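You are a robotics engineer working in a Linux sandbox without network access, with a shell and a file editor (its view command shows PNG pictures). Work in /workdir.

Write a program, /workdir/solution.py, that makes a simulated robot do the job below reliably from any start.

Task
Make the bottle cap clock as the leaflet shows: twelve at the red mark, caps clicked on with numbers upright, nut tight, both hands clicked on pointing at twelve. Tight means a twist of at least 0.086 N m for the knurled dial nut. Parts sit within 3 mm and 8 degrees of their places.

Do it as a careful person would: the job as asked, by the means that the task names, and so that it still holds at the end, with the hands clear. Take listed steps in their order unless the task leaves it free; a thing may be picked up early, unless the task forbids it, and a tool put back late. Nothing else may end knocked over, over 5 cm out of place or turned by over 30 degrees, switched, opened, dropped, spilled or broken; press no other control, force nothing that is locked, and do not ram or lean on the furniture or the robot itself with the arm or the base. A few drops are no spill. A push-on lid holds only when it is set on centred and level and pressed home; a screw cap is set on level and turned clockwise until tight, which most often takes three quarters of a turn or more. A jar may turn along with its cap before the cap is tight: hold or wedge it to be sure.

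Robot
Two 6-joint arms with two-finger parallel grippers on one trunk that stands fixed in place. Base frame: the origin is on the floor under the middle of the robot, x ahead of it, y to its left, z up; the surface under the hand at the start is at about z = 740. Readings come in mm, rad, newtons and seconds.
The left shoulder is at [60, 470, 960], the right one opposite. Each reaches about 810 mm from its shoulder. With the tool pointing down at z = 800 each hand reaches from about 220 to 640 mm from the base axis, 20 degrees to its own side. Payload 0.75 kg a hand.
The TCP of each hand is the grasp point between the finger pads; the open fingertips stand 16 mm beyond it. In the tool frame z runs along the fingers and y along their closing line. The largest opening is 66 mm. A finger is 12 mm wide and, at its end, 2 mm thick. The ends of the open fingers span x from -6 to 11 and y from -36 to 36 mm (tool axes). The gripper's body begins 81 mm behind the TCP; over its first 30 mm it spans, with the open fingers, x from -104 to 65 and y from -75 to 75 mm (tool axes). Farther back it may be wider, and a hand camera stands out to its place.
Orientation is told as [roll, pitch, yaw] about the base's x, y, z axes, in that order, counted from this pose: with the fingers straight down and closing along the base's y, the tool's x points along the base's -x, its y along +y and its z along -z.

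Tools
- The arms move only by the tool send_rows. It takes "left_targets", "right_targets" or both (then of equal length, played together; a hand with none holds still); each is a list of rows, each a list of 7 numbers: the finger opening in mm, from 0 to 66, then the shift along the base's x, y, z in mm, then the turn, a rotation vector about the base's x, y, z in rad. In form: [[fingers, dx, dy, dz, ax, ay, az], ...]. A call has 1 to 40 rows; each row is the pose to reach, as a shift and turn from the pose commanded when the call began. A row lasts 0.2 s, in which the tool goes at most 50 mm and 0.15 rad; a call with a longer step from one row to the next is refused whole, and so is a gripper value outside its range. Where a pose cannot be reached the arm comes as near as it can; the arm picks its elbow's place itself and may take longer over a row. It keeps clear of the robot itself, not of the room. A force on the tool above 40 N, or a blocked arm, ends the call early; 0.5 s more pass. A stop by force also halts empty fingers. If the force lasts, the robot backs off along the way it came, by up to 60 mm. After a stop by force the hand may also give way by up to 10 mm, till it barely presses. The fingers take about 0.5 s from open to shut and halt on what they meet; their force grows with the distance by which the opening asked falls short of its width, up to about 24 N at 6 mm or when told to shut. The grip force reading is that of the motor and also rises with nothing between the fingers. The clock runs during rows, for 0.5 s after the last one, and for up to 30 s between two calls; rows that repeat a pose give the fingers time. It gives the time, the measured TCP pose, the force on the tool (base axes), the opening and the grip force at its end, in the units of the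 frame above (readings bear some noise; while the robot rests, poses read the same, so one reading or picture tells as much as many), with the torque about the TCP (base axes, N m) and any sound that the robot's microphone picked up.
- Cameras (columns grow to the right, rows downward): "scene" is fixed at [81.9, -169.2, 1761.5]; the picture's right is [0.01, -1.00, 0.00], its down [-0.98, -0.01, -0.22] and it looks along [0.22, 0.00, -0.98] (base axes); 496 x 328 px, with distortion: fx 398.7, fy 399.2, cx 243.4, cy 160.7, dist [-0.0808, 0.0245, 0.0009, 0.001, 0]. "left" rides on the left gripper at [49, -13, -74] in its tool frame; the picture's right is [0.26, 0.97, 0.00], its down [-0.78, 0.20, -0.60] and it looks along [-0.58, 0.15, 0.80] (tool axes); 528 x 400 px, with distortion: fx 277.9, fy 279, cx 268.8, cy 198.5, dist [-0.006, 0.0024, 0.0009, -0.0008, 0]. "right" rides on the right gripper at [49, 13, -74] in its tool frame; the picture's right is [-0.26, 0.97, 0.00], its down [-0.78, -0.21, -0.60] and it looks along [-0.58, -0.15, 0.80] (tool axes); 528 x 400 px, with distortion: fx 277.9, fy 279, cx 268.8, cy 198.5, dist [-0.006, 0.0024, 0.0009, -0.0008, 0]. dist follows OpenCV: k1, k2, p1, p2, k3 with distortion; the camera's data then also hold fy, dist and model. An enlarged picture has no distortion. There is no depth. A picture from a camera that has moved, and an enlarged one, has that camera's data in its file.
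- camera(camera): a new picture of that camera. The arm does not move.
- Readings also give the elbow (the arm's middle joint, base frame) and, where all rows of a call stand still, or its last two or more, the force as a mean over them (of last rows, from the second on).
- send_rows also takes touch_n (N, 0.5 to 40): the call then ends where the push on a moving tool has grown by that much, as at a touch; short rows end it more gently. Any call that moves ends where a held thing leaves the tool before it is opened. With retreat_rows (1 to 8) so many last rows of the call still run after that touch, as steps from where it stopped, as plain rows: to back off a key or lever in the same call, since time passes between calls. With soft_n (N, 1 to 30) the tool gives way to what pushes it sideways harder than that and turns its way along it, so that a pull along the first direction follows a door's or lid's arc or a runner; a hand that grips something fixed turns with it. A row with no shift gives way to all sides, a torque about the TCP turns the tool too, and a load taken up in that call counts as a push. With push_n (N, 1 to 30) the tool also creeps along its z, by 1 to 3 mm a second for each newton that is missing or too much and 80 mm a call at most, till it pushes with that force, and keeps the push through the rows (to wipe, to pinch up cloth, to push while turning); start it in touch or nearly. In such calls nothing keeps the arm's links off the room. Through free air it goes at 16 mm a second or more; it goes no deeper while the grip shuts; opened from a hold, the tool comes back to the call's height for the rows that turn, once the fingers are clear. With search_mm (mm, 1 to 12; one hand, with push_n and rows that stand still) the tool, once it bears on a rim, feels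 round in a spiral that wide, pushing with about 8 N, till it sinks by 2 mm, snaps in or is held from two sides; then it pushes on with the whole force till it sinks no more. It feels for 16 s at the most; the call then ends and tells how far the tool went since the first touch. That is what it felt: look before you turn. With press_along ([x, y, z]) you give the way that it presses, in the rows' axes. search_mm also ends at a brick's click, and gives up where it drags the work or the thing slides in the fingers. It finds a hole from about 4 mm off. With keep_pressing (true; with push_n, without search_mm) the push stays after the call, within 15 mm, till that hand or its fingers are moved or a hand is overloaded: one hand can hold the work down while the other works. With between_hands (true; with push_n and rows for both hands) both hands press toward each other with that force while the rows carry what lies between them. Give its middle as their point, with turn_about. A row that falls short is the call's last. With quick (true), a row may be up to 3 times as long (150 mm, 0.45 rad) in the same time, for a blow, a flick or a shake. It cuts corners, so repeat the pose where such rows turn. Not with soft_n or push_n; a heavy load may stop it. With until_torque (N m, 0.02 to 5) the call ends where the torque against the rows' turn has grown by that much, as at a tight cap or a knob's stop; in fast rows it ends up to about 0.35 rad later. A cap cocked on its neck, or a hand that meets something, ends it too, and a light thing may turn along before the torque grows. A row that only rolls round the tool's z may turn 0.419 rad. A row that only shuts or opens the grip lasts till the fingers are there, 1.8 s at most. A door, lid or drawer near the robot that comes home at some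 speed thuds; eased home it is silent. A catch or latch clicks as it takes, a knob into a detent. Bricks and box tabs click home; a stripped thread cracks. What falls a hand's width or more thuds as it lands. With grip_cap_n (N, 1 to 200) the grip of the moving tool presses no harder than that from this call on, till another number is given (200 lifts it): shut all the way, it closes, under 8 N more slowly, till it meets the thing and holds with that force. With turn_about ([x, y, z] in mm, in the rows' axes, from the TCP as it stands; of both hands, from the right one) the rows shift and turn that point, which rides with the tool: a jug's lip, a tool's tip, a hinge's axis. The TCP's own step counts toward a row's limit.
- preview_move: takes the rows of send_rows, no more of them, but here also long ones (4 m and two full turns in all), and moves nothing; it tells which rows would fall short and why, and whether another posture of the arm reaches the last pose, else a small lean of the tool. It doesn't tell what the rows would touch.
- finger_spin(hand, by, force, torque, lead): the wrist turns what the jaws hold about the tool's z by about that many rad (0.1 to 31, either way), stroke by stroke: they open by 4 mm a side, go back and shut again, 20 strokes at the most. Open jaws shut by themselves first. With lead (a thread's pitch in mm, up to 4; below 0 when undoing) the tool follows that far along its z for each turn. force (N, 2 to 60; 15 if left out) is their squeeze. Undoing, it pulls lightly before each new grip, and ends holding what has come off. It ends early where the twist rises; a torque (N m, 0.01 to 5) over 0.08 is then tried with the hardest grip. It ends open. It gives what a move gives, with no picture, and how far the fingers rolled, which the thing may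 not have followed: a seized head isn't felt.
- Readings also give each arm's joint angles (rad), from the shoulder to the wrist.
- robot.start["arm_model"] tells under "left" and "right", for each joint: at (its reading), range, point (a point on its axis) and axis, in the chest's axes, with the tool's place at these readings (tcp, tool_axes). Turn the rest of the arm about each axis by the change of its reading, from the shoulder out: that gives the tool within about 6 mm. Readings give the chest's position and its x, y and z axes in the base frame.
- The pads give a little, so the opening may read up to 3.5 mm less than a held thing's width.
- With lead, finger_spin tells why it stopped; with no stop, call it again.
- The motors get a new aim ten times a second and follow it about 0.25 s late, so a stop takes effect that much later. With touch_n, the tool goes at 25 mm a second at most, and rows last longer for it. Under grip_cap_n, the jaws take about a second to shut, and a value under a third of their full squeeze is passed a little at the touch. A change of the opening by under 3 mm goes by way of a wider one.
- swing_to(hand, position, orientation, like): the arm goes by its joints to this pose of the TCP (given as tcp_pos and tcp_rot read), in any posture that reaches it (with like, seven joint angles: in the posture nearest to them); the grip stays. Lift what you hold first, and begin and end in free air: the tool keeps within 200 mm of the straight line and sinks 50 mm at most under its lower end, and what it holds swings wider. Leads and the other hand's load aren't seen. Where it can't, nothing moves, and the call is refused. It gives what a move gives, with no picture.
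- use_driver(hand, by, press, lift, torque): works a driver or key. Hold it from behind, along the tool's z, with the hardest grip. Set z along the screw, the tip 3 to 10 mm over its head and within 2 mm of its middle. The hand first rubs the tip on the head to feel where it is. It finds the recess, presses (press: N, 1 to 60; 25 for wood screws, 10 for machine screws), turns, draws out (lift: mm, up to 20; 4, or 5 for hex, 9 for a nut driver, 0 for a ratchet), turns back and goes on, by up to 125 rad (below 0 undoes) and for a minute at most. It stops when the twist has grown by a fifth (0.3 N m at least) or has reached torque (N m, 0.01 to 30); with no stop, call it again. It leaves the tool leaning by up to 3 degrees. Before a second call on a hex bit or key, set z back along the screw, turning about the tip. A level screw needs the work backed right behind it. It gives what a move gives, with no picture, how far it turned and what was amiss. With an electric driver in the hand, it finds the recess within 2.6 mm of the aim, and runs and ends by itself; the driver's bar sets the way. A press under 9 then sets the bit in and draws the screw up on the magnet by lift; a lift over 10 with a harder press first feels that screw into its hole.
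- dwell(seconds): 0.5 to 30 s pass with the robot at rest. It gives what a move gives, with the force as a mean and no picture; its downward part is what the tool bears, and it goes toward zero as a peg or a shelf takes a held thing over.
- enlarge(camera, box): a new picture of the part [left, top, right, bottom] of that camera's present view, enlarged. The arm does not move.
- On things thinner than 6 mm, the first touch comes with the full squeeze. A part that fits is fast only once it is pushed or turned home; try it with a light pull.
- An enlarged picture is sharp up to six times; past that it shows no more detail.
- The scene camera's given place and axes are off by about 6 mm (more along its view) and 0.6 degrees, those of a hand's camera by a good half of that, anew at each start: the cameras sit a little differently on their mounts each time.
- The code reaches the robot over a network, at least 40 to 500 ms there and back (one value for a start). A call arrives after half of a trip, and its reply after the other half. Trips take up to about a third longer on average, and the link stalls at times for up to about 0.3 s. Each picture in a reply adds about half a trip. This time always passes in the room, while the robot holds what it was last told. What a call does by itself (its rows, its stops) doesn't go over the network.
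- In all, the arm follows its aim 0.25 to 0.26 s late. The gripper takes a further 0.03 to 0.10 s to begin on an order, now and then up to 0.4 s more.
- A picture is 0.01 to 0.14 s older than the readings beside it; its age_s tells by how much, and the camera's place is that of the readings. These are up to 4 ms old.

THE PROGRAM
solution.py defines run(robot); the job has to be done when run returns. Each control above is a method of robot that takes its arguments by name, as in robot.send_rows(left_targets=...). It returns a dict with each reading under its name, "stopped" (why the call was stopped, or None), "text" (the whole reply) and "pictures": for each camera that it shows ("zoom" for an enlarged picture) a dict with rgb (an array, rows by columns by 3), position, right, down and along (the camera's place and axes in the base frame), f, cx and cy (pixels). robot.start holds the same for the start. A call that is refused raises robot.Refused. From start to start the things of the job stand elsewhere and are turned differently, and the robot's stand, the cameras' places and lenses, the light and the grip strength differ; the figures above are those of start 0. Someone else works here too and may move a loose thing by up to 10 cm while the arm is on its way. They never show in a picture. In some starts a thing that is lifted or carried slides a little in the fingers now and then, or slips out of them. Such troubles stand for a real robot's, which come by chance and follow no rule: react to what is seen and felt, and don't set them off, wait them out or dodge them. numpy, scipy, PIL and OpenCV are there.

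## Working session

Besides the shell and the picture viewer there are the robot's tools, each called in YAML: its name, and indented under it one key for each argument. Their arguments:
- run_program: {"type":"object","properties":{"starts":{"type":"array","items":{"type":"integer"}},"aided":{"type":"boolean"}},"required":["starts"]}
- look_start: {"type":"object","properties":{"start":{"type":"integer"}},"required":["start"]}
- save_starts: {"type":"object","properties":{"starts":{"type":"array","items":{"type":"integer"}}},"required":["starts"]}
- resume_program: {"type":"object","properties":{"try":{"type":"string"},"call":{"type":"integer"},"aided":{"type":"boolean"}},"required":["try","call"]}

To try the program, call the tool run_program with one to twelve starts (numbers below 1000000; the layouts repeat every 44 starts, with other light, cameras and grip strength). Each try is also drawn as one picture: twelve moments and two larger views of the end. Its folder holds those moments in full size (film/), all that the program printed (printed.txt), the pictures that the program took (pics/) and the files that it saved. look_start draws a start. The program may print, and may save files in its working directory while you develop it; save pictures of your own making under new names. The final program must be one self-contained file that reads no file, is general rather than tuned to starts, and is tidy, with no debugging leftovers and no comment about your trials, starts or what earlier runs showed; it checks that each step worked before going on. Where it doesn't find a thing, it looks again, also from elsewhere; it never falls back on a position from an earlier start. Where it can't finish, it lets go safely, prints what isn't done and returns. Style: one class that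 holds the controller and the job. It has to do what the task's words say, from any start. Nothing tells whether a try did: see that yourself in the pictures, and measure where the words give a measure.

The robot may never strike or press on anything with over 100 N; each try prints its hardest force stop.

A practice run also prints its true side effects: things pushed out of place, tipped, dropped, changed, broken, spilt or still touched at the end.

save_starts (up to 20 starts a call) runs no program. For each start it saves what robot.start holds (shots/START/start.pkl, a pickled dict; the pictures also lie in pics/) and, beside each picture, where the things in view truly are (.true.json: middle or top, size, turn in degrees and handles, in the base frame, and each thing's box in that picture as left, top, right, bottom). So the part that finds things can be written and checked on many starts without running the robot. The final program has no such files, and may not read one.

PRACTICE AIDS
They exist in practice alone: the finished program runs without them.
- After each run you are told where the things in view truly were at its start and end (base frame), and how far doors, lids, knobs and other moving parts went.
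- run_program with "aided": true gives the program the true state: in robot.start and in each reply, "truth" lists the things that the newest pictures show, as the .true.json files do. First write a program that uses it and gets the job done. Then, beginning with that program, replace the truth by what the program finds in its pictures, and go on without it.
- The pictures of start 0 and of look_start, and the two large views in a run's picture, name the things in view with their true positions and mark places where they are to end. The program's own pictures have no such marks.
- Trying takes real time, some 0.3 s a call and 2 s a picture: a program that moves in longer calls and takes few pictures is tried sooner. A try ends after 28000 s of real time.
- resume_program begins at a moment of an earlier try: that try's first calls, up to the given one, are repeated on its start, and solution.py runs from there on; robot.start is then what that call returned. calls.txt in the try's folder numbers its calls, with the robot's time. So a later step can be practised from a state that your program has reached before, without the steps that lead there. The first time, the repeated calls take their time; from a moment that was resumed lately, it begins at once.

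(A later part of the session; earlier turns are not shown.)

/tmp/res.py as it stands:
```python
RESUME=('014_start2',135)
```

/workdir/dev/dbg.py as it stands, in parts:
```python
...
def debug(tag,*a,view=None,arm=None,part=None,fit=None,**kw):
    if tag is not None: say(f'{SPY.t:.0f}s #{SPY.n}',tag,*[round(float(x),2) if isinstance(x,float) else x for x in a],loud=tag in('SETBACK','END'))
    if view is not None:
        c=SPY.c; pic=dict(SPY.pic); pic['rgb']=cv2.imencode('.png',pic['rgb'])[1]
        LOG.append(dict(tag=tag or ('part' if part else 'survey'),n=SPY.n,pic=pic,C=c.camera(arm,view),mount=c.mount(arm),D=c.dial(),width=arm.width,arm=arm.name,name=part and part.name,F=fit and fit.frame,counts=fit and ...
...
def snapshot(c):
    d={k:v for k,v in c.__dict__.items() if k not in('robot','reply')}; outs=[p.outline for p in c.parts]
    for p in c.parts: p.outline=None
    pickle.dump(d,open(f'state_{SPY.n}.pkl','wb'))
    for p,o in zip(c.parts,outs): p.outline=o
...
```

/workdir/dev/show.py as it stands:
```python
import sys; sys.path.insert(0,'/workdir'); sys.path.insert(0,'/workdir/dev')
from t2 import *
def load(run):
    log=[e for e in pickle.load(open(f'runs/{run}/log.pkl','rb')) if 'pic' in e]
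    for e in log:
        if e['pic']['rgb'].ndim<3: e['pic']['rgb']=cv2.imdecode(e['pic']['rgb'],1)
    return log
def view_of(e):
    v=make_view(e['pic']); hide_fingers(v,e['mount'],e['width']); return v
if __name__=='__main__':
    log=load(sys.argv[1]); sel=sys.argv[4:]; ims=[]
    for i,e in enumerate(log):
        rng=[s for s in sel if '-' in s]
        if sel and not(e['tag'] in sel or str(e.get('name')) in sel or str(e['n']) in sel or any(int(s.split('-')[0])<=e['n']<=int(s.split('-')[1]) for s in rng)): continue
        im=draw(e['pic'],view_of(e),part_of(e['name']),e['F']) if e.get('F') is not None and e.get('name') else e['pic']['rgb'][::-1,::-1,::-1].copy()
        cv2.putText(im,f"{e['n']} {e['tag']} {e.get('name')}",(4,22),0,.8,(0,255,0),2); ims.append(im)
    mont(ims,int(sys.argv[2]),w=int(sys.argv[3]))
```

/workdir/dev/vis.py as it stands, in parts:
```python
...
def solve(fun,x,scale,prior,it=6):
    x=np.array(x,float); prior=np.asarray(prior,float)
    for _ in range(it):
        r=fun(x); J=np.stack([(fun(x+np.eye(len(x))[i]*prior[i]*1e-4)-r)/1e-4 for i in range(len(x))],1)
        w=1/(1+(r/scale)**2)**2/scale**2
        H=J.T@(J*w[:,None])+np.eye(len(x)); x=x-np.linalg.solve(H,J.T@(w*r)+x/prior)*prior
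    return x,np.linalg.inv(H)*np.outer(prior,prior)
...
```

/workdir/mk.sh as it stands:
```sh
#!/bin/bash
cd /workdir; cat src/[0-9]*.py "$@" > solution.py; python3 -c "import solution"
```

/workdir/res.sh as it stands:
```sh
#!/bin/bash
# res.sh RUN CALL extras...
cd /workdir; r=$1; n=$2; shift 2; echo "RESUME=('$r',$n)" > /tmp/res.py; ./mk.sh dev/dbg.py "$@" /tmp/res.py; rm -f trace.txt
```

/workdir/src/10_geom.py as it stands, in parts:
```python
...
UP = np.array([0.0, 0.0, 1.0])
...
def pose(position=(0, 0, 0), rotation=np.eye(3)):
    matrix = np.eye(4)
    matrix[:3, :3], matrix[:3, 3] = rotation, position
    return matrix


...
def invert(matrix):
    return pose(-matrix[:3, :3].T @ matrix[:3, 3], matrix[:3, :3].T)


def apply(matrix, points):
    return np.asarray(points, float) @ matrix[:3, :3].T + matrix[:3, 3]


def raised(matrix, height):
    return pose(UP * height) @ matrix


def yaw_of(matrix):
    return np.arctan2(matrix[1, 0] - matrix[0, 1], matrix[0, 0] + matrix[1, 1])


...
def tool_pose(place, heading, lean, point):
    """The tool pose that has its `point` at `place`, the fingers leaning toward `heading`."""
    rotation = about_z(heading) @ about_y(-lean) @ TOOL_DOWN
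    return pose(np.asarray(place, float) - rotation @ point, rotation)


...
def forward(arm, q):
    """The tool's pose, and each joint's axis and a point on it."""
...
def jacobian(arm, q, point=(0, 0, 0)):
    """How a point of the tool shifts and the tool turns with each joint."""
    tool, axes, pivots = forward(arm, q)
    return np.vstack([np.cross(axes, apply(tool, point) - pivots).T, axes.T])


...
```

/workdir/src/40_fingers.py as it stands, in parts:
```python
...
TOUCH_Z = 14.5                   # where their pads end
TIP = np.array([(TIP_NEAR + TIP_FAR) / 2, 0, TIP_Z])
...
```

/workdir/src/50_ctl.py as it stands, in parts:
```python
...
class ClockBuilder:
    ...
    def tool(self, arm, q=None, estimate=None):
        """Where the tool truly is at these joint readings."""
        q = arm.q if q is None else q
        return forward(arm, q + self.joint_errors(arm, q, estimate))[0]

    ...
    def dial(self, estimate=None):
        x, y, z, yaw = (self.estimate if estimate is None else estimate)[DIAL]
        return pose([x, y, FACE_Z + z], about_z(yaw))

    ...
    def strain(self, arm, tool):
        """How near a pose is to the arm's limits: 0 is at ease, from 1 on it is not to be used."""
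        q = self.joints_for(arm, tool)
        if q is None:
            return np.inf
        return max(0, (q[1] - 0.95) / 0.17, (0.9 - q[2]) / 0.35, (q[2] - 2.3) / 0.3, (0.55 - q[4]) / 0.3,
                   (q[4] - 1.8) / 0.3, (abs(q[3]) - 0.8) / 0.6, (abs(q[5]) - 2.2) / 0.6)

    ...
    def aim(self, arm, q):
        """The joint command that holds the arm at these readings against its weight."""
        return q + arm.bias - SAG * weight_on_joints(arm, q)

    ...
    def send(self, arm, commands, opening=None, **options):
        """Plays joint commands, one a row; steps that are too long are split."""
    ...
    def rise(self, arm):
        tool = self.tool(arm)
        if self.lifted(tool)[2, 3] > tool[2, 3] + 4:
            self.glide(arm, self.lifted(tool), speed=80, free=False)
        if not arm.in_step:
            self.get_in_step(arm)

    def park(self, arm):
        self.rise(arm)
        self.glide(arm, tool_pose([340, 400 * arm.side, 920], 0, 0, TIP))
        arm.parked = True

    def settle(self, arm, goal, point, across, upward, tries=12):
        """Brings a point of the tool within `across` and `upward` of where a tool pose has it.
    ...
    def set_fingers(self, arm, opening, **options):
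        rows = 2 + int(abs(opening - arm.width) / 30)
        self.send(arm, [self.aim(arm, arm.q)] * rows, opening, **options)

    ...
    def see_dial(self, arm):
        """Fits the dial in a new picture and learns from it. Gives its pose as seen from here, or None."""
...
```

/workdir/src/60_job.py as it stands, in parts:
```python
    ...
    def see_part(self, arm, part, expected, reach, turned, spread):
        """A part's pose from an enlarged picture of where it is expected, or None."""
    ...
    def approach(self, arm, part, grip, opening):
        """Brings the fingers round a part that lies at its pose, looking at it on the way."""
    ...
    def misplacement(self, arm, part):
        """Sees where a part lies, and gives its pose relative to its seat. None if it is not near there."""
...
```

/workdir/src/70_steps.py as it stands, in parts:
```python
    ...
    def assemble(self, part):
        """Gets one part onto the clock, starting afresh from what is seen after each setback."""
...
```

```bash
cd /workdir && cut -c1-230 runs/015_start2/trace.txt | head -120
```

```text
0s #135 ===== washer
0s #135 plan washer left 0.3 30.0
228s #138   seen 22 [-1.48  1.8  -1.78]
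233s #142   seen 0 [-0.22 -0.09 -0.01]
233s #142   at grip True [-0.43  0.5  -0.11]
234s #143   width 14.0
241s #146   dial [0.19 0.17 0.34]
241s #147   held 14.0 True [0.21 1.15 0.14] [ 0.59 -0.32 -0.  ]
254s #159   dial [0.09 0.02 0.41]
254s #160   held 14.0 True [-0.04 -0.04  0.04] [-0.01  0.03  0.  ]
261s #165   hover True [ 0.07 -0.12 24.2 ]
262s #166    down [-0.49 -1.21 23.29]
264s #167    down [-1.11  0.61 22.18]
266s #168    down [-1.36  0.69 20.09]
267s #169    down [-1.59  2.04 15.96]
269s #170    down [-0.97  0.65 13.22]
270s #171    down [-1.14  1.45 10.31]
272s #172    down [-0.24 -0.98 10.03]
276s #173    felt 0.6 [-1.48  3.86  5.35]
278s #174    down [-0.67  1.87  2.99]
281s #178   result [-0.09 -0.04  0.65] [-0.2  -0.51  0.  ] False
281s #178 plan nut left 0.3 -59.99
287s #181   seen 22 [-0.93  0.16  0.82]
293s #186   seen 0 [0.03 0.09 0.38]
294s #187   at grip True [ 0.66 -0.09  0.39]
295s #188   width 18.4
301s #191   dial [-0.01 -0.01  0.4 ]
301s #192   held 18.4 True [0.62 0.7  0.02] [ 0.04 -0.19 -0.01]
304s #195   dial [-0.02  0.12  0.26]
304s #196   held 18.4 True [-0.13  0.15  0.17] [ 0.01 -0.13 -0.  ]
315s #205   hover True [-0.18  0.12 23.16]
316s #206    down [ 0.81  0.15 16.21]
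318s #207    down [-0.1  -0.64 11.82]
320s #208    down [-0.24  0.35  6.69]
323s #212   result [ 0.31 -0.25  6.07] [1.29 1.25 0.  ] False
323s #212 tighten
323s #212 arm right 0.19
334s #216   seen 22 [ 0.59 -0.25 -1.94]
338s #220   seen 0 [ 0.15 -0.09  0.96]
344s #225   at grip True [ 0.29 -0.45 -0.84]
  [226] finger_spin ['fingers rolled: 8.971', 'strokes: 9']
406s #226 spun [ 0.25 -1.64 -3.33] 30.4 [0.07, 0.02, 0.02]
406s #228 dial? [(11, 16), (3, 18), (14, 49), (2, 9), (8, 53)]
  [229] finger_spin ['fingers rolled: 9.041', 'strokes: 6']
466s #229 spun [-2.23  4.45  1.26] 49.9 [-0.02, 0.0, 0.02]
466s #231 dial? [(24, 24), (2, 15), (48, 54), (4, 8), (4, 65)]
  [232] finger_spin ['fingers rolled: 0.052', 'strokes: 3', 'stopped: the arm has no room for the strokes']
495s #232 spun [-1.54 -4.5  -3.73] 19.1 [-0.17, -0.02, 0.0]
495s #234 dial? [(0, 11), (0, 10), (19, 49), (0, 9), (1, 39)]
495s #234 dial moved [ 3.35  1.05 -0.13] -7.18 [(12, 12), (6, 11), (46, 46), (6, 8), (34, 43)]
495s #234 nut at [-0.03 -0.16  3.5 ] 2.35 -7.18
498s #238   result [0.32 0.09 3.97] [ 1.29 -0.97  0.  ] False
498s #238 ===== hour hand
498s #238 plan hour hand right 0.15 -8.61
507s #241   seen 22 [-0.39  0.04 -0.56]
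516s #249   seen 0 [-0.07 -2.56 -0.08]
529s #260   at grip True [ 0.36 -0.16 -0.53]
530s #261   width 14.7
536s #264 dial? [(2, 17), (0, 0), (7, 48), (0, 11), (1, 58)]
536s #264 dial moved [ -5.32 -16.64   0.03] -9.26 [(18, 18), (9, 9), (49, 49), (7, 7), (44, 56)]
547s #269   dial [-0.1  -0.17 -0.22]
547s #270   held 14.7 True [ 0.34 -0.53  0.11] [-0.65 -0.26  1.  ]
548s #272   dial [ 0.07  0.01 -0.39]
548s #273   held 14.7 True [0.01 0.   0.01] [-0.29  0.02  0.05]
563s #285   hover False [-0.08 -0.18 12.43]
565s #286    down [-0.78 -0.49  6.61]
566s #287    down [-0.48 -0.58  3.27]
568s #288    down [-0.13 -0.23  2.07]
569s #289    down [0.12 0.02 2.07]
574s #290    felt 0.6 [-0.33 -0.6   1.87]
576s #291    down [-0.27 -0.44  1.89]
577s #292    push 5 [-0.3  -0.51  1.98]
578s #293    push 9 [-0.36 -0.6   1.88]
579s #294    push 13 [-0.22 -0.71  1.97]
582s #298   result [0.07 0.18 2.44] [-0.54  5.63 -0.52] False
591s #302    down [ 0.39 -1.48  6.45]
592s #303    down [ 0.16 -1.16  1.43]
594s #304    down [ 0.55  0.06 -0.63]
595s #305    push 8 [ 0.48 -0.12 -0.61]
596s #306    push 14 [ 0.68 -0.15 -0.84]
597s #307    push 20 [ 0.89 -0.24 -0.95]
598s #308    push 26 [ 0.98 -0.26 -0.94]
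602s #312   result [0.12 0.21 3.32] [ 1.07  3.22 -1.71] False
620s #323    down [ 0.69 -1.31  5.37]
621s #324    down [-0.43 -1.59 -0.13]
622s #325    push 8 [ 0.13 -1.2  -1.76]
624s #326    push 14 [ 0.34 -1.21 -1.87]
625s #327    push 20 [ 0.28 -1.24 -1.93]
626s #328    push 26 [ 0.4  -1.41 -2.05]
629s #332   result [-0.07 -0.05  2.47] [ 1.3   4.27 -3.16] False
634s #335    down [-0.69 -0.07  3.16]
636s #336    down [ 0.4  -0.28 -0.03]
637s #337    push 8 [-0.24 -0.52 -0.94]
638s #338    push 14 [-0.14 -0.63 -1.13]
639s #339    push 20 [ 0.05 -0.77 -1.25]
640s #340    push 26 [ 0.07 -0.72 -1.35]
643s #344   result [-0.05  0.04  2.85] [ 0.97  5.37 -4.3 ] False
654s #352    down [-0.59 -0.17  3.21]
656s #353    down [-2.   -1.04 -0.81]
657s #354    push 8 [-1.75 -1.07 -0.91]
658s #355    push 14 [-1.61 -1.24 -0.99]
660s #356    push 20 [-1.45 -1.05 -1.12]
661s #357    push 26 [-1.2  -1.08 -1.4 ]
664s #361   result [ 0.07 -0.    2.62] [ 0.15  4.38 -4.66] False
673s #367    down [ 1.07 -0.64  7.71]
675s #368    down [-0.03 -1.17  2.51]
676s #369    down [ 0.42 -0.72 -0.18]
678s #370    push 8 [ 0.54 -1.24 -1.37]
679s #371    push 14 [ 0.63 -1.35 -1.5 ]
680s #372    push 20 [ 0.7  -1.32 -1.6 ]
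682s #373    push 26 [ 0.86 -1.56 -1.7 ]
685s #377   result [0.02 0.04 2.98] [-0.22  4.44 -6.4 ] False
685s #377 plan hour hand right 0.0 1.69
687s #379   seen 22 [-0.15  0.05  0.1 ]
690s #382   seen 0 [ 0.33 -0.08 -0.78]
696s #386   at grip True [-0.45 -0.32  0.02]
697s #387   width 14.3
700s #390   dial [-0.15 -0.34  0.06]
700s #391   held 14.3 True [ 0.33 -0.61 -0.02] [-0.17  2.94 -1.2 ]
703s #394   dial [-0.11 -0.16  0.06]
```

```bash
cd /workdir && python3 dev/show.py 015_start2 4 420 178-238; python3 - <<'E'
import pickle
R=pickle.load(open('/workdir/runs/015_start2/replies.pkl','rb'))
for n,kw,r in R:
    if n=='finger_spin': print(r['text'].replace('\n',' | ')[:100],r['right_joint angles'],r['right_tcp_pos'],r['right_tcp_rot'],r['right_contact_force'])
E
```

```text
time: 405.5 | left_tcp_pos: [344.9, 400.7, 940.5] | left_tcp_rot: [0.0, -0.038, -0.062] | left_conta [0.876, 0.99, 0.0, 0.86, -0.003, 1.293, 2.557] [426.5, -31.5, 792.9] [0.002, -0.003, -1.681] [-3.1, -4.5, -0.3]
time: 466.2 | left_tcp_pos: [344.9, 400.7, 940.3] | left_tcp_rot: [0.0, -0.038, -0.062] | left_conta [0.885, 1.012, 0.0, 0.81, -0.01, 1.328, 2.546] [425.7, -26.7, 794.3] [0.004, -0.014, -1.661] [-2.0, -1.7, 0.8]
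time: 494.6 | left_tcp_pos: [344.9, 400.7, 940.3] | left_tcp_rot: [0.0, -0.038, -0.062] | left_conta [0.876, 1.011, 0.0, 0.822, 0.002, 1.33, 3.058] [425.3, -31.0, 791.0] [-0.003, -0.022, -2.184] [-0.9, 0.8, 0.6]
```

View /workdir/v/a.png

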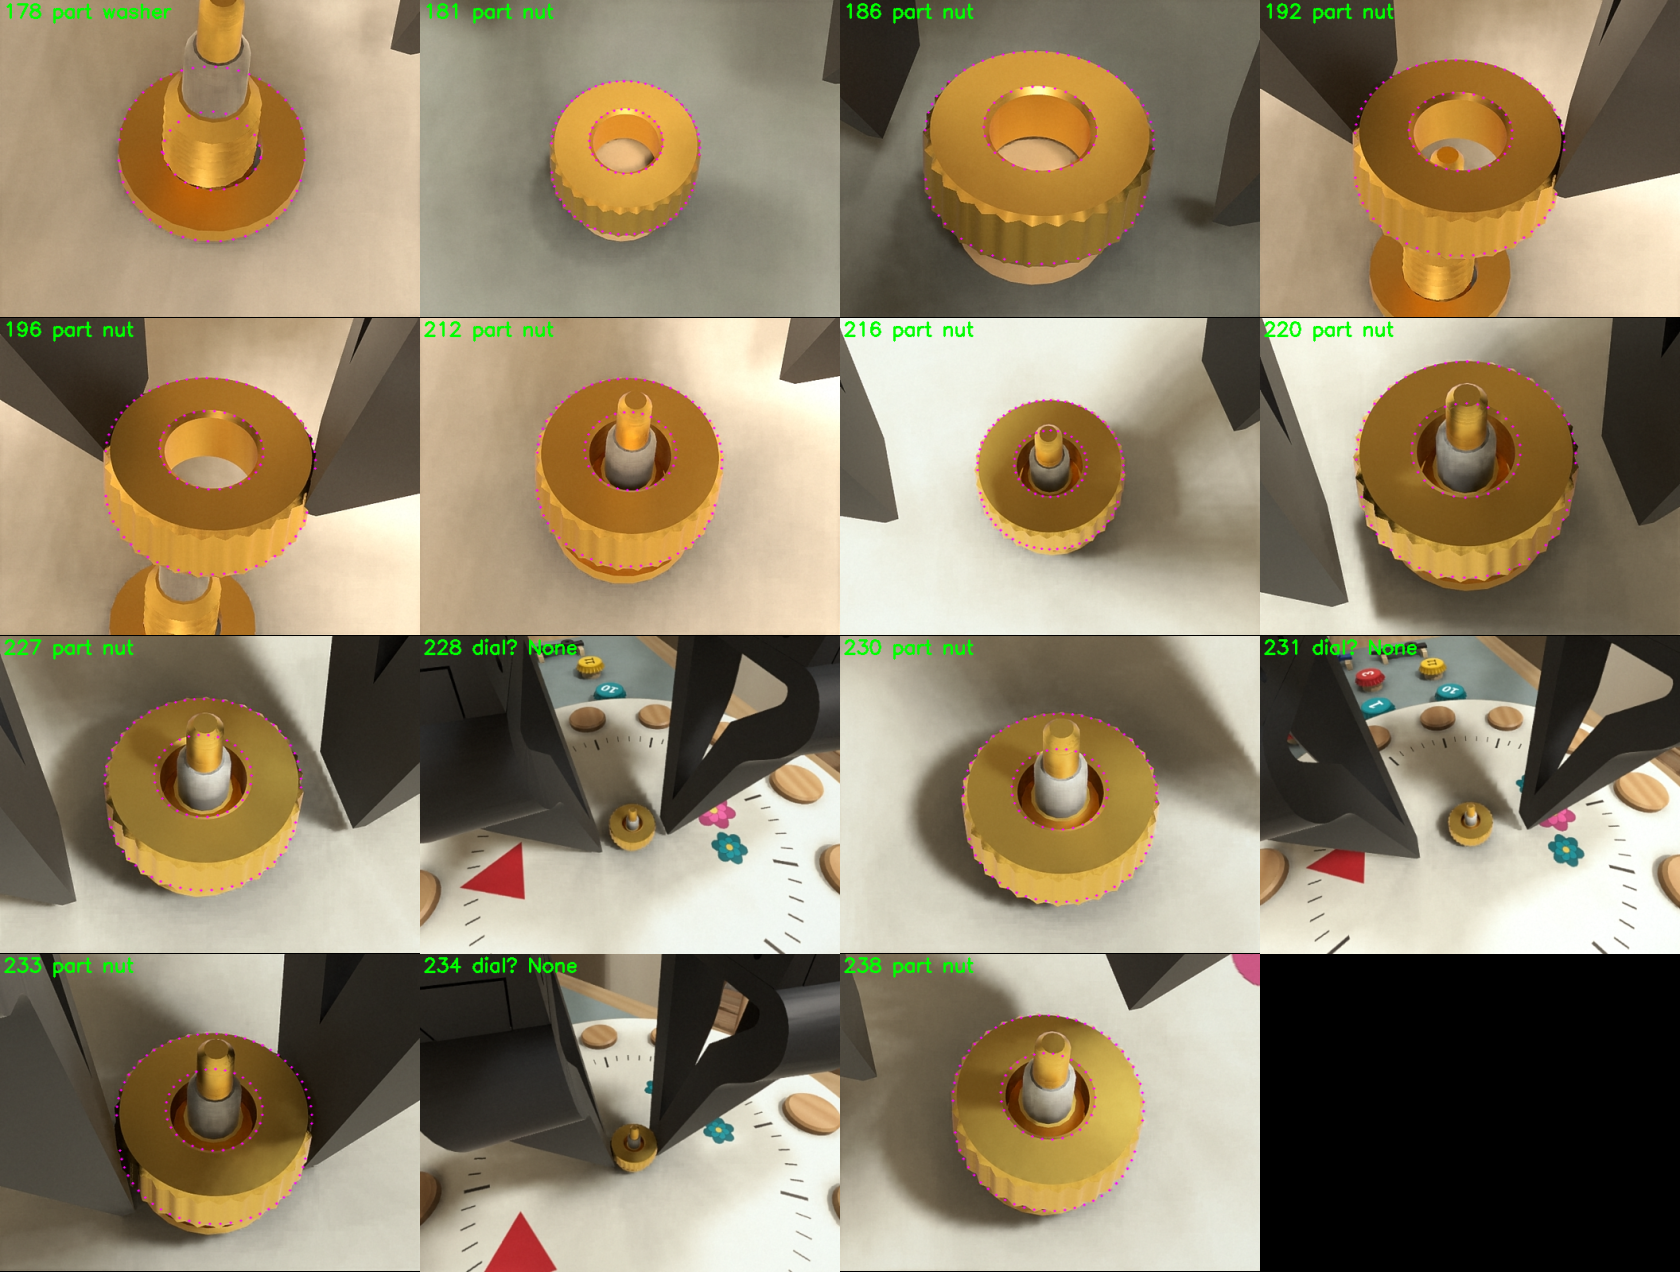

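```bash
cd /workdir && ls runs/015_start2/*.pkl; head -3 runs/015_start2/calls.txt | cut -c1-150; sed -n '210,214p' runs/015_start2/calls.txt | cut -c1-100; cat > dev/e8.py <<'E'
def body(c,rb):
    nut=c.parts[13]
    def grip(a,roll):
        away=nut.pose[:3,3]-a.shoulder
        return tool_pose(-UP*nut.depth,np.arctan2(away[1],away[0])-roll-yaw_of(nut.pose),0,np.array([.3,0,TOUCH_Z]))
    a=min(c.arms,key=lambda a:c.strain(a,nut.pose@grip(a,0)))
    c.approach(a,nut,grip(a,-2.2),29); over=0
    for k in range(12):
        snapshot(c); debug('stroke',k,a.q)
        c.set_fingers(a,0); q0=a.q.copy(); base=c.aim(a,q0)+c.load(a,-UP*6,TIP); lags=[]; tq=[]; z0=c.tool(a)[:3,3]
        for j in range(1,9):
            c.send(a,[base+np.eye(6)[5]*.55*j]); lags.append((base[5]+.55*j-a.q[5])*40); tq.append(c.reply[a.name+'_torque'][2])
            if lags[-1]>lags[0]+.12: over+=1
            if over>3: break
        debug(' lag',np.array(lags),np.array(tq),a.width,c.reply[a.name+'_gripper_force'],c.tool(a)[:3,3]-z0)
        c.send(a,[c.aim(a,a.q)+c.load(a,-2.5*UP,TIP)]*3,30)
        q=a.q.copy(); q[5]=-2.2; c.send(a,[c.aim(a,q)]*2)
        D=c.see_dial(a); W=c.see_part(a,nut,raised(nut.pose,-.8),2,0,(2,1,.01))
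        if W is not None: nut.pose=pose(W[:3,3])
        if D is not None: debug(' nut at',(invert(D@nut.seat)@nut.pose)[:3,3],'dial',D[:3,3],np.degrees(yaw_of(D)))
        if over>3: break
        c.settle(a,nut.pose@grip(a,-2.2),TIP,.5,.8)
    c.rise(a); c.misplacement(a,nut); nut.done=True
    try:
        for p in c.parts[14:]: c.assemble(p)
    except Setback as e: debug('END',e)
    for a in c.arms: c.park(a)
E
./res.sh 015_start2 212 dev/e8.py
```

```text
runs/015_start2/log.pkl
runs/015_start2/replies.pkl
runs/015_start2/state_135.pkl
runs/015_start2/state_178.pkl
runs/015_start2/state_212.pkl
runs/015_start2/state_238.pkl
1 0.9 s swing_to
2 4.3 s send_rows
3 5.1 s swing_to
210 322.8 s send_rows
211 322.9 s camera
212 323.1 s enlarge
213 324.8 s send_rows
214 329.2 s send_rows
```

resume_program:
  try: "015_start2"
  call: 212

```text
start 2: the program crashed; ended at 361 s after 22 calls; force stops 0; side effects: none; picture: runs/016_start2/film.png
truly, at the start (base frame, mm): clock dial middle [459.0, -7.0, 773.0], turned -90.0 degrees; brass washer middle [439.0, 298.0, 758.0], turned 90.0 degrees; number one cap middle [454.0, -179.0, 760.0], turned -70.0 degrees; number two cap middle [524.0, 164.0, 760.0], turned -125.0 degrees; number three cap middle [454.0, -244.0, 760.0], turned -82.0 degrees; number four cap middle [384.0, 165.0, 760.0], turned -35.0 degrees; number five cap middle [524.0, 229.0, 760.0], turned -105.0 degrees; number six cap middle [524.0, -180.0, 760.0], turned -60.0 degrees; number seven cap middle [384.0, 230.0, 760.0], turned -150.0 degrees; number eight cap middle [524.0, -245.0, 760.0], turned -78.0 degrees; number nine cap middle [454.0, 165.0, 760.0], turned -115.0 degrees; number ten cap middle [384.0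, -179.0, 760.0], turned -50.0 degrees; number eleven cap middle [384.0, -244.0, 760.0], turned -98.0 degrees; number twelve cap middle [454.0, 230.0, 760.0], turned -135.0 degrees; knurled dial nut middle [509.0, 297.0, 758.0], turned 90.0 degrees; hour hand middle [410.0, -312.0, 760.0], turned -90.0 degrees
truly, at the end (base frame, mm): clock dial middle [423.0, -28.0, 773.0], turned -90.0 degrees; brass washer middle [423.0, -29.0, 776.0], turned 8.0 degrees; number three cap middle [454.0, -244.0, 760.0], turned -82.0 degrees; number four cap middle [384.0, 165.0, 760.0], turned -35.0 degrees; number seven cap middle [384.0, 230.0, 760.0], turned -150.0 degrees; number nine cap middle [454.0, 165.0, 760.0], turned -115.0 degrees; number eleven cap middle [384.0, -244.0, 760.0], turned -98.0 degrees; knurled dial nut middle [423.0, -28.0, 784.0], turned -162.0 degrees; hour hand middle [410.0, -312.0, 760.0], turned -90.0 degrees; clock project board middle [439.0, -7.0, 751.0], turned -90.0 degrees; clock leaflet middle [737.0, 35.0, 873.0], turned -84.0 degrees
Traceback (most recent call last):
  File "solution.py", line 1496, in run
    try: body(c,rb)
         ~~~~^^^^^^
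  File "solution.py", line 1514, in body
    q=a.q.copy(); q[5]=-2.2; c.send(a,[c.aim(a,q)]*2)
                             ~~~~~~^^^^^^^^^^^^^^^^^^
  File "solution.py", line 798, in send
    raise Setback(reply["stopped"] or f"the {arm.name} arm fell short")
<run_path>.Setback: the right arm fell short
```

```bash
cd /workdir && cut -c1-200 $(ls -d runs/016*)/trace.txt | head -110
```

```text
338s #216   seen 22 [ 0.15 -0.51 -0.91]
342s #220   seen 0 [ 0.07 -0.2   0.41]
346s #223   at grip True [0.1  0.36 0.18]
346s #223 stroke 0 [ 0.88  0.98  0.85  0.    1.3  -2.22]
358s #232  lag [0.52 0.46 0.46 0.35 0.25 0.24 0.23 0.47] [0.08 0.06 0.05 0.07 0.05 0.04 0.07 0.06] 19.1 20.9 [-0.31 -0.05 -0.91]
  [234] send_rows ['right hand out of reach, approached as far as the arm can: row 7 (row 7: joint 6 at its end (1 is at the shoulder); short by 1.0 mm and 0.052 rad)']
```

```bash
cd /workdir && python3 - <<'E'
s=open('dev/e8.py').read()
s=s.replace("c.send(a,[c.aim(a,q)]*2)","c.send(a,np.linspace(c.aim(a,a.q),c.aim(a,q),5))")
s=s.replace("    c.approach(a,nut,grip(a,-2.2),29); over=0","    over=0")
s=s.replace("if lags[-1]>lags[0]+.12: over+=1","if tq[-1]>.17: over+=1")
open('dev/e8.py','w').write(s)
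E
./res.sh 016_start2 223 dev/e8.py
```

```text
(no output)
```

resume_program:
  try: "016_start2"
  call: 223

```text
start 2: the program ran to its end; ended at 823 s after 328 calls; force stops 0; side effects: none; picture: runs/017_start2/film.png
truly, at the start (base frame, mm): clock dial middle [459.0, -7.0, 773.0], turned -90.0 degrees; brass washer middle [439.0, 298.0, 758.0], turned 90.0 degrees; number one cap middle [454.0, -179.0, 760.0], turned -70.0 degrees; number two cap middle [524.0, 164.0, 760.0], turned -125.0 degrees; number three cap middle [454.0, -244.0, 760.0], turned -82.0 degrees; number four cap middle [384.0, 165.0, 760.0], turned -35.0 degrees; number five cap middle [524.0, 229.0, 760.0], turned -105.0 degrees; number six cap middle [524.0, -180.0, 760.0], turned -60.0 degrees; number seven cap middle [384.0, 230.0, 760.0], turned -150.0 degrees; number eight cap middle [524.0, -245.0, 760.0], turned -78.0 degrees; number nine cap middle [454.0, 165.0, 760.0], turned -115.0 degrees; number ten cap middle [384.0, -179.0, 760.0], turned -50.0 degrees; number eleven cap middle [384.0, -244.0, 760.0], turned -98.0 degrees; number twelve cap middle [454.0, 230.0, 760.0], turned -135.0 degrees; knurled dial nut middle [509.0, 297.0, 758.0], turned 90.0 degrees; hour hand middle [410.0, -312.0, 760.0], turned -90.0 degrees
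truly, at the end (base frame, mm): clock dial middle [435.0, -6.0, 773.0], turned -90.0 degrees; brass washer middle [435.0, -7.0, 776.0], turned 8.0 degrees; number one cap middle [454.0, -179.0, 760.0], turned -70.0 degrees; number three cap middle [454.0, -244.0, 760.0], turned -82.0 degrees; number four cap middle [384.0, 165.0, 760.0], turned -35.0 degrees; number six cap middle [524.0, -179.0, 760.0], turned -60.0 degrees; number seven cap middle [385.0, 230.0, 760.0], turned -150.0 degrees; number eight cap middle [524.0, -244.0, 760.0], turned -78.0 degrees; number ten cap middle [384.0, -179.0, 760.0], turned -50.0 degrees; number eleven cap middle [384.0, -244.0, 760.0], turned -98.0 degrees; knurled dial nut middle [435.0, -6.0, 780.0], turned 71.0 degrees; hour hand middle [451.0, -6.0, 787.0], turned -90.0 degrees; minute hand middle [462.0, -6.0, 793.0], turned -91.0 degrees; teal t-shirt middle [659.0, -528.0, 776.0], its own corners (two of the hem, then the upper outer ends) [[655.0, -449.0, 745.0], [663.0, -521.0, 745.0], [561.0, -577.0, 745.0], [736.0, -473.0, 745.0]], the middle of its top edge [636.0, -612.0, 749.0], 20% lying open; shirt basket middle [650.0, -525.0, 765.0], turned -180.0 degrees; clock project board middle [439.0, -7.0, 751.0], turned -90.0 degrees
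733s #482 SETBACK the hour hand cannot be brought to its place with this grip
```

```bash
cd /workdir && cut -c1-200 $(ls -d runs/017*)/trace.txt | grep -v "stroke " | head -100
```

```text
358s #232  lag [0.38 0.48 0.3  0.46 0.38 0.3  0.43 0.41] [0.03 0.08 0.03 0.07 0.07 0.03 0.08 0.09] 19.1 21.3 [-0.12 -0.05 -0.7 ]
366s #236  nut at [-0.18 -0.01  4.84] dial [425.96 -28.77 778.75] 0.16
388s #253  lag [0.34 0.48 0.53 0.6  0.35 0.29 0.46 0.29] [0.05 0.08 0.06 0.07 0.03 0.06 0.04 0.06] 19.1 20.6 [-0.9  -0.14 -0.8 ]
396s #257  nut at [ 0.05 -0.12  4.5 ] dial [425.42 -29.78 778.7 ] 0.1
416s #272  lag [0.55 0.37 0.36 0.48 0.6  0.26 0.38 0.39] [0.1  0.05 0.07 0.06 0.06 0.05 0.08 0.09] 18.9 21.0 [-1.6  -0.5  -0.54]
424s #276  nut at [-0.08 -0.15  3.76] dial [424.62 -31.23 778.69] -0.04
439s #287  lag [0.49 0.22 0.35 0.33 0.3  0.39 0.38 0.36] [0.08 0.06 0.06 0.07 0.08 0.06 0.02 0.05] 18.4 20.4 [-0.57 -0.34 -1.01]
448s #291  nut at [-0.08 -0.13  3.34] dial [424.68 -31.91 778.47] -0.33
466s #305  lag [0.47 0.39 0.35 0.32 0.47 0.56 0.5  0.19] [0.08 0.04 0.1  0.06 0.05 0.05 0.05 0.03] 18.2 21.4 [-1.12  0.5  -0.74]
475s #309  nut at [-0.03 -0.08  2.79] dial [424.72 -32.68 778.85] -0.23
496s #325  lag [0.31 0.35 0.28 0.42 0.48 0.36 0.48 0.36] [0.1  0.08 0.09 0.05 0.07 0.06 0.1  0.06] 18.2 21.1 [-0.96  0.22 -0.83]
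504s #329  nut at [-0.15 -0.05  1.88] dial [424.5  -33.53 778.89] -0.28
517s #338  lag [0.49 0.58 0.57 0.27 0.64 0.44 0.4  0.34] [0.07 0.03 0.08 0.04 0.08 0.09 0.05 0.04] 18.4 21.3 [ 0.14 -1.24 -0.58]
525s #342  nut at [-0.09 -0.07  1.43] dial [423.33 -34.45 778.79] -0.58
542s #354  lag [0.53 0.44 0.57 0.41 0.15 0.47 0.18 0.31] [0.09 0.06 0.11 0.02 0.02 0.11 0.05 0.03] 18.2 20.7 [ 0.02 -0.07 -0.44]
550s #358  nut at [-0.14 -0.07  0.83] dial [423.56 -34.77 778.76] -0.71
568s #372  lag [0.31 0.47 0.38 0.28 0.31 0.62 0.27 0.47] [0.06 0.08 0.05 0.04 0.11 0.21 0.07 0.14] 10.3 21.5 [-4.67  4.   -1.41]
577s #375 dial? [(1, 16), (0, 12), (2, 56), (0, 9), (3, 57)]
604s #397  lag [0.16 0.3  0.13 0.38 0.28 0.4  0.54 0.43] [0.02 0.02 0.04 0.09 0.09 0.05 0.05 0.11] 0.0 16.6 [-11.68   6.86  -3.16]
613s #400 dial? [(0, 17), (0, 0), (3, 35), (0, 7), (1, 36)]
640s #422  lag [0.55 0.26 0.28 0.58 0.22 0.22 0.38 0.34] [0.08 0.1  0.01 0.05 0.05 0.06 0.07 0.08] 0.0 16.6 [-6.38  1.72 -1.49]
649s #425 dial? [(5, 17), (0, 0), (3, 47), (1, 8), (1, 45)]
675s #446  lag [0.35 0.28 0.38 0.33 0.2  0.24 0.24 0.31] [0.07 0.03 0.03 0.09 0.03 0.03 0.04 0.05] 0.0 16.5 [-6.13  0.76 -2.61]
683s #449 dial? [(1, 15), (0, 0), (4, 50), (1, 8), (0, 47)]
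700s #464 dial? [(1, 35), (0, 0), (4, 58), (1, 11), (0, 91)]
700s #465 ===== hour hand
700s #465 plan hour hand right 0.0 -17.21
712s #468   seen 22 [-0.18  0.73 -0.08]
717s #473   seen 0 [-0.04 -0.29  0.08]
719s #475   at grip True [ 0.28 -0.09  0.44]
721s #476   width 14.3
726s #479 dial? [(2, 16), (0, 0), (3, 48), (0, 10), (4, 68)]
733s #482 dial? [(2, 52), (0, 0), (10, 74), (1, 16), (0, 103)]
733s #482 dial moved [13.9  29.27  0.08] -0.41 [(54, 55), (6, 6), (76, 76), (14, 14), (103, 121)]
733s #482 SETBACK the hour hand cannot be brought to its place with this grip
743s #487    down [1.01 0.89 2.34]
745s #488    down [1.23 0.72 0.36]
750s #492 plan hour hand right 0.15 17.48
753s #494   seen 22 [ 0.6  -0.8  -0.93]
759s #499   seen 0 [-0.17  0.03 -0.37]
759s #499   at grip True [0.61 0.03 0.4 ]
760s #500   width 14.5
766s #503   dial [-0.1  -0.08 -0.02]
766s #504   held 14.5 True [ 0.19 -0.49 -0.05] [0.04 0.02 0.33]
771s #508   dial [-0.04  0.09  0.04]
771s #509   held 14.5 True [-0.05 -0.05  0.09] [0.01 0.08 0.05]
773s #511   hover True [-0.04 -0.25 14.16]
775s #512    down [-0.7  -0.67  7.64]
777s #513    down [-0.11 -0.74  1.23]
  [514] send_rows ['heard: snap']
778s #514    push 5 [-0.12 -0.62  0.19]
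781s #518   result [-0.09  0.18  0.48] [ 0.87 -0.22 -0.01] True
781s #518 ===== minute hand
781s #518 plan minute hand right 0.15 17.16
787s #521   seen 22 [-0.65  1.56  2.57]
790s #524   seen 0 [ 0.11 -0.28 -0.34]
791s #525   at grip True [ 0.39  0.   -0.28]
792s #526   width 14.3
798s #529   dial [0.13 0.   0.12]
798s #530   held 14.3 True [ 0.16 -0.53  0.16] [-0.69  0.01 -0.03]
799s #532   dial [ 0.01 -0.08 -0.06]
799s #533   held 14.3 True [-0.11  0.03  0.24] [-0.4   0.24 -0.01]
812s #543   hover True [-0.2  -0.12  9.16]
813s #544    down [-0.19 -0.08  1.93]
  [545] send_rows ['heard: snap']
814s #545    push 5 [-0.11  0.17  0.6 ]
818s #549   result [-0.57  0.01  0.98] [ 1.4   0.31 -0.47] True
```

```bash
cd /workdir && ls runs/017_start2/*.pkl | tr '\n' ' '; cat > dev/e9.py <<'E'
def body(c,rb):
    nut=c.parts[13]; a=c.arms[1]; pt=np.array([3,0,TOUCH_Z])
    def grip(a,roll):
        away=nut.pose[:3,3]-a.shoulder
        return tool_pose(-UP*nut.depth,np.arctan2(away[1],away[0])-roll-yaw_of(nut.pose),0,pt)
    c.settle(a,nut.pose@grip(a,-2.2),pt,.5,.8)
    c.set_fingers(a,0); q0=a.q.copy(); base=c.aim(a,q0)+c.load(a,-UP*8,pt); p0=apply(forward(a,q0)[0],pt); last=np.zeros(6); out=[]; over=0
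    for ang in list(np.arange(1,5)*.4)+list(1.6+np.arange(1,34)*.1):
        q=q0+np.eye(6)[5]*ang
        for _ in range(2): q[3:5]+=np.linalg.solve(jacobian(a,q,pt)[:2,3:5],(p0-apply(forward(a,q)[0],pt))[:2])
        st=q-q0; lead=np.clip((st-last)/.001,-1,1)*a.band; last=st
        c.send(a,[base+st+lead]*2); r=c.reply
        debug(' ',ang,r['right_torque'][2],a.width,r['right_gripper_force'],apply(forward(a,a.q)[0],pt)-p0,np.array(r['right_mean force']) if 'right_mean force' in r else '',round(a.q[5]-q0[5]-ang,3))
        over+=r['right_torque'][2]>.2
        if over>9 or a.width<16: break
    c.send(a,[c.aim(a,a.q)+c.load(a,-2.5*UP,TIP)]*3,30); c.rise(a); c.misplacement(a,nut); debug('dial',c.dial()[:3,3],np.degrees(yaw_of(c.dial())))
E
n=$(ls runs/017_start2/state_* | sed 's/.*_//;s/.pkl//' | sort -n | awk '$1>358&&$1<372'); echo $n; ./res.sh 017_start2 $n dev/e9.py
```

```text
runs/017_start2/log.pkl runs/017_start2/replies.pkl runs/017_start2/state_223.pkl runs/017_start2/state_244.pkl runs/017_start2/state_263.pkl runs/017_start2/state_278.pkl runs/017_start2/state_296.pkl runs/017_start2/state_316.pkl runs/017_start2/state_329.pkl runs/017_start2/state_345.pkl runs/017_start2/state_363.pkl runs/017_start2/state_388.pkl runs/017_start2/state_413.pkl runs/017_start2/state_437.pkl runs/017_start2/state_465.pkl runs/017_start2/state_518.pkl 363
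```

resume_program:
  try: "017_start2"
  call: 363

```text
start 2: the program ran to its end; ended at 600 s after 43 calls; force stops 0; side effects: none; picture: runs/018_start2/film.png
truly, at the start (base frame, mm): clock dial middle [459.0, -7.0, 773.0], turned -90.0 degrees; brass washer middle [439.0, 298.0, 758.0], turned 90.0 degrees; number one cap middle [454.0, -179.0, 760.0], turned -70.0 degrees; number two cap middle [524.0, 164.0, 760.0], turned -125.0 degrees; number three cap middle [454.0, -244.0, 760.0], turned -82.0 degrees; number four cap middle [384.0, 165.0, 760.0], turned -35.0 degrees; number five cap middle [524.0, 229.0, 760.0], turned -105.0 degrees; number six cap middle [524.0, -180.0, 760.0], turned -60.0 degrees; number seven cap middle [384.0, 230.0, 760.0], turned -150.0 degrees; number eight cap middle [524.0, -245.0, 760.0], turned -78.0 degrees; number nine cap middle [454.0, 165.0, 760.0], turned -115.0 degrees; number ten cap middle [384.0, -179.0, 760.0], turned -50.0 degrees; number eleven cap middle [384.0, -244.0, 760.0], turned -98.0 degrees; number twelve cap middle [454.0, 230.0, 760.0], turned -135.0 degrees; knurled dial nut middle [509.0, 297.0, 758.0], turned 90.0 degrees; hour hand middle [410.0, -312.0, 760.0], turned -90.0 degrees
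truly, at the end (base frame, mm): clock dial middle [417.0, -43.0, 773.0], turned -94.0 degrees; brass washer middle [418.0, -43.0, 776.0], turned 3.0 degrees; number three cap middle [454.0, -244.0, 760.0], turned -82.0 degrees; number four cap middle [384.0, 165.0, 760.0], turned -35.0 degrees; number seven cap middle [384.0, 230.0, 760.0], turned -150.0 degrees; number nine cap middle [454.0, 165.0, 760.0], turned -115.0 degrees; number ten cap middle [384.0, -179.0, 760.0], turned -50.0 degrees; number eleven cap middle [384.0, -244.0, 760.0], turned -98.0 degrees; number twelve cap middle [454.0, 230.0, 760.0], turned -135.0 degrees; knurled dial nut middle [417.0, -43.0, 780.0], turned 64.0 degrees; hour hand middle [410.0, -312.0, 760.0], turned -90.0 degrees; clock project board middle [439.0, -7.0, 751.0], turned -90.0 degrees; clock leaflet middle [737.0, 35.0, 873.0], turned -84.0 degrees
```

```bash
cd /workdir && cut -c1-140 $(ls -d runs/018*)/trace.txt | head -100
```

```text
562s #368   0.4 0.03 18.4 20.3 [ 0.04 -0.16 -0.11]  -0.01
564s #369   0.8 0.03 18.4 20.7 [ 0.01 -0.03 -0.2 ]  -0.0
565s #370   1.2 0.07 18.4 21.1 [-0.   -0.34 -0.5 ]  -0.0
566s #371   1.6 0.07 18.4 20.9 [-0.05 -0.4  -0.59]  -0.0
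567s #372   1.7 0.05 18.4 20.6 [-0.18 -0.52 -0.61]  -0.01
568s #373   1.8 0.08 18.4 20.6 [-0.16 -0.47 -0.58]  -0.0
569s #374   1.9 0.04 18.4 21.1 [ 0.02 -0.26 -0.48]  -0.0
570s #375   2.0 0.05 18.4 20.8 [-0.18 -0.41 -0.49]  -0.0
571s #376   2.1 0.03 18.4 21.3 [-0.23 -0.36 -0.48]  -0.01
572s #377   2.2 0.07 18.4 20.9 [-0.24 -0.24 -0.51]  -0.0
573s #378   2.3 0.06 18.4 21.0 [-0.32 -0.29 -0.69]  -0.0
574s #379   2.4 0.07 18.4 20.9 [-0.31 -0.34 -0.7 ]  -0.01
575s #380   2.5 0.07 18.4 21.1 [-0.41 -0.34 -0.68]  -0.01
576s #381   2.6 0.09 18.4 20.5 [-0.35 -0.22 -0.58]  -0.01
577s #382   2.7 0.09 18.4 21.1 [-0.43 -0.2  -0.68]  -0.0
578s #383   2.8 0.14 18.4 20.9 [-0.29 -0.17 -0.68]  -0.01
579s #384   2.9 0.09 18.4 20.8 [-0.43 -0.35 -0.8 ]  -0.01
580s #385   3.0 0.15 18.4 21.2 [-0.44 -0.37 -0.79]  -0.01
581s #386   3.1 0.19 18.4 20.7 [-0.7  -0.34 -0.88]  -0.01
582s #387   3.2 0.22 18.6 21.0 [-1.12 -0.05 -1.06]  -0.01
583s #388   3.3 0.17 18.9 20.5 [-1.73  0.07 -1.06]  -0.01
584s #389   3.4 0.15 19.1 21.0 [-1.93  0.31 -1.91]  -0.01
585s #390   3.5 0.08 19.1 20.6 [-2.36  0.64 -1.89]  -0.01
586s #391   3.6 0.05 18.6 21.0 [-3.2   1.01 -2.07]  -0.0
587s #392   3.7 0.18 18.4 21.0 [-3.57  1.35 -2.17]  -0.01
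588s #393   3.8 0.2 18.4 20.9 [-3.62  1.64 -2.36]  -0.01
589s #394   3.9 0.23 18.4 20.7 [-4.13  1.04 -2.38]  -0.0
590s #395   4.0 0.18 18.6 20.9 [-4.16  1.9  -2.49]  -0.01
591s #396   4.1 0.11 18.4 20.9 [-4.34  2.51 -2.46]  -0.01
592s #397   4.2 0.09 17.9 20.6 [-4.9   2.35 -2.57]  -0.0
593s #398   4.3 0.13 17.7 21.1 [-5.05  2.61 -2.46]  -0.01
594s #399   4.4 0.05 17.2 20.5 [-4.82  2.65 -2.45]  0.0
595s #400   4.5 0.33 17.2 21.3 [-5.08  2.08 -2.57]  -0.01
596s #401   4.6 0.13 16.1 21.7 [-4.02  3.   -2.54]  -0.0
597s #402   4.7 0.16 15.4 21.2 [-3.51  2.81 -2.58]  -0.01
600s #405 dial? [(5, 33), (0, 20), (6, 58), (0, 9), (23, 92)]
600s #405 dial moved [-3.98 -8.41  0.08] -3.85 [(34, 35), (9, 18), (62, 62), (12, 12), (85, 92)]
600s #406   result [ 0.14 -0.12  0.54] [ 1.36 -0.14 -0.  ] False
600s #406 dial [419.45 -43.03 778.73] -3.86
```

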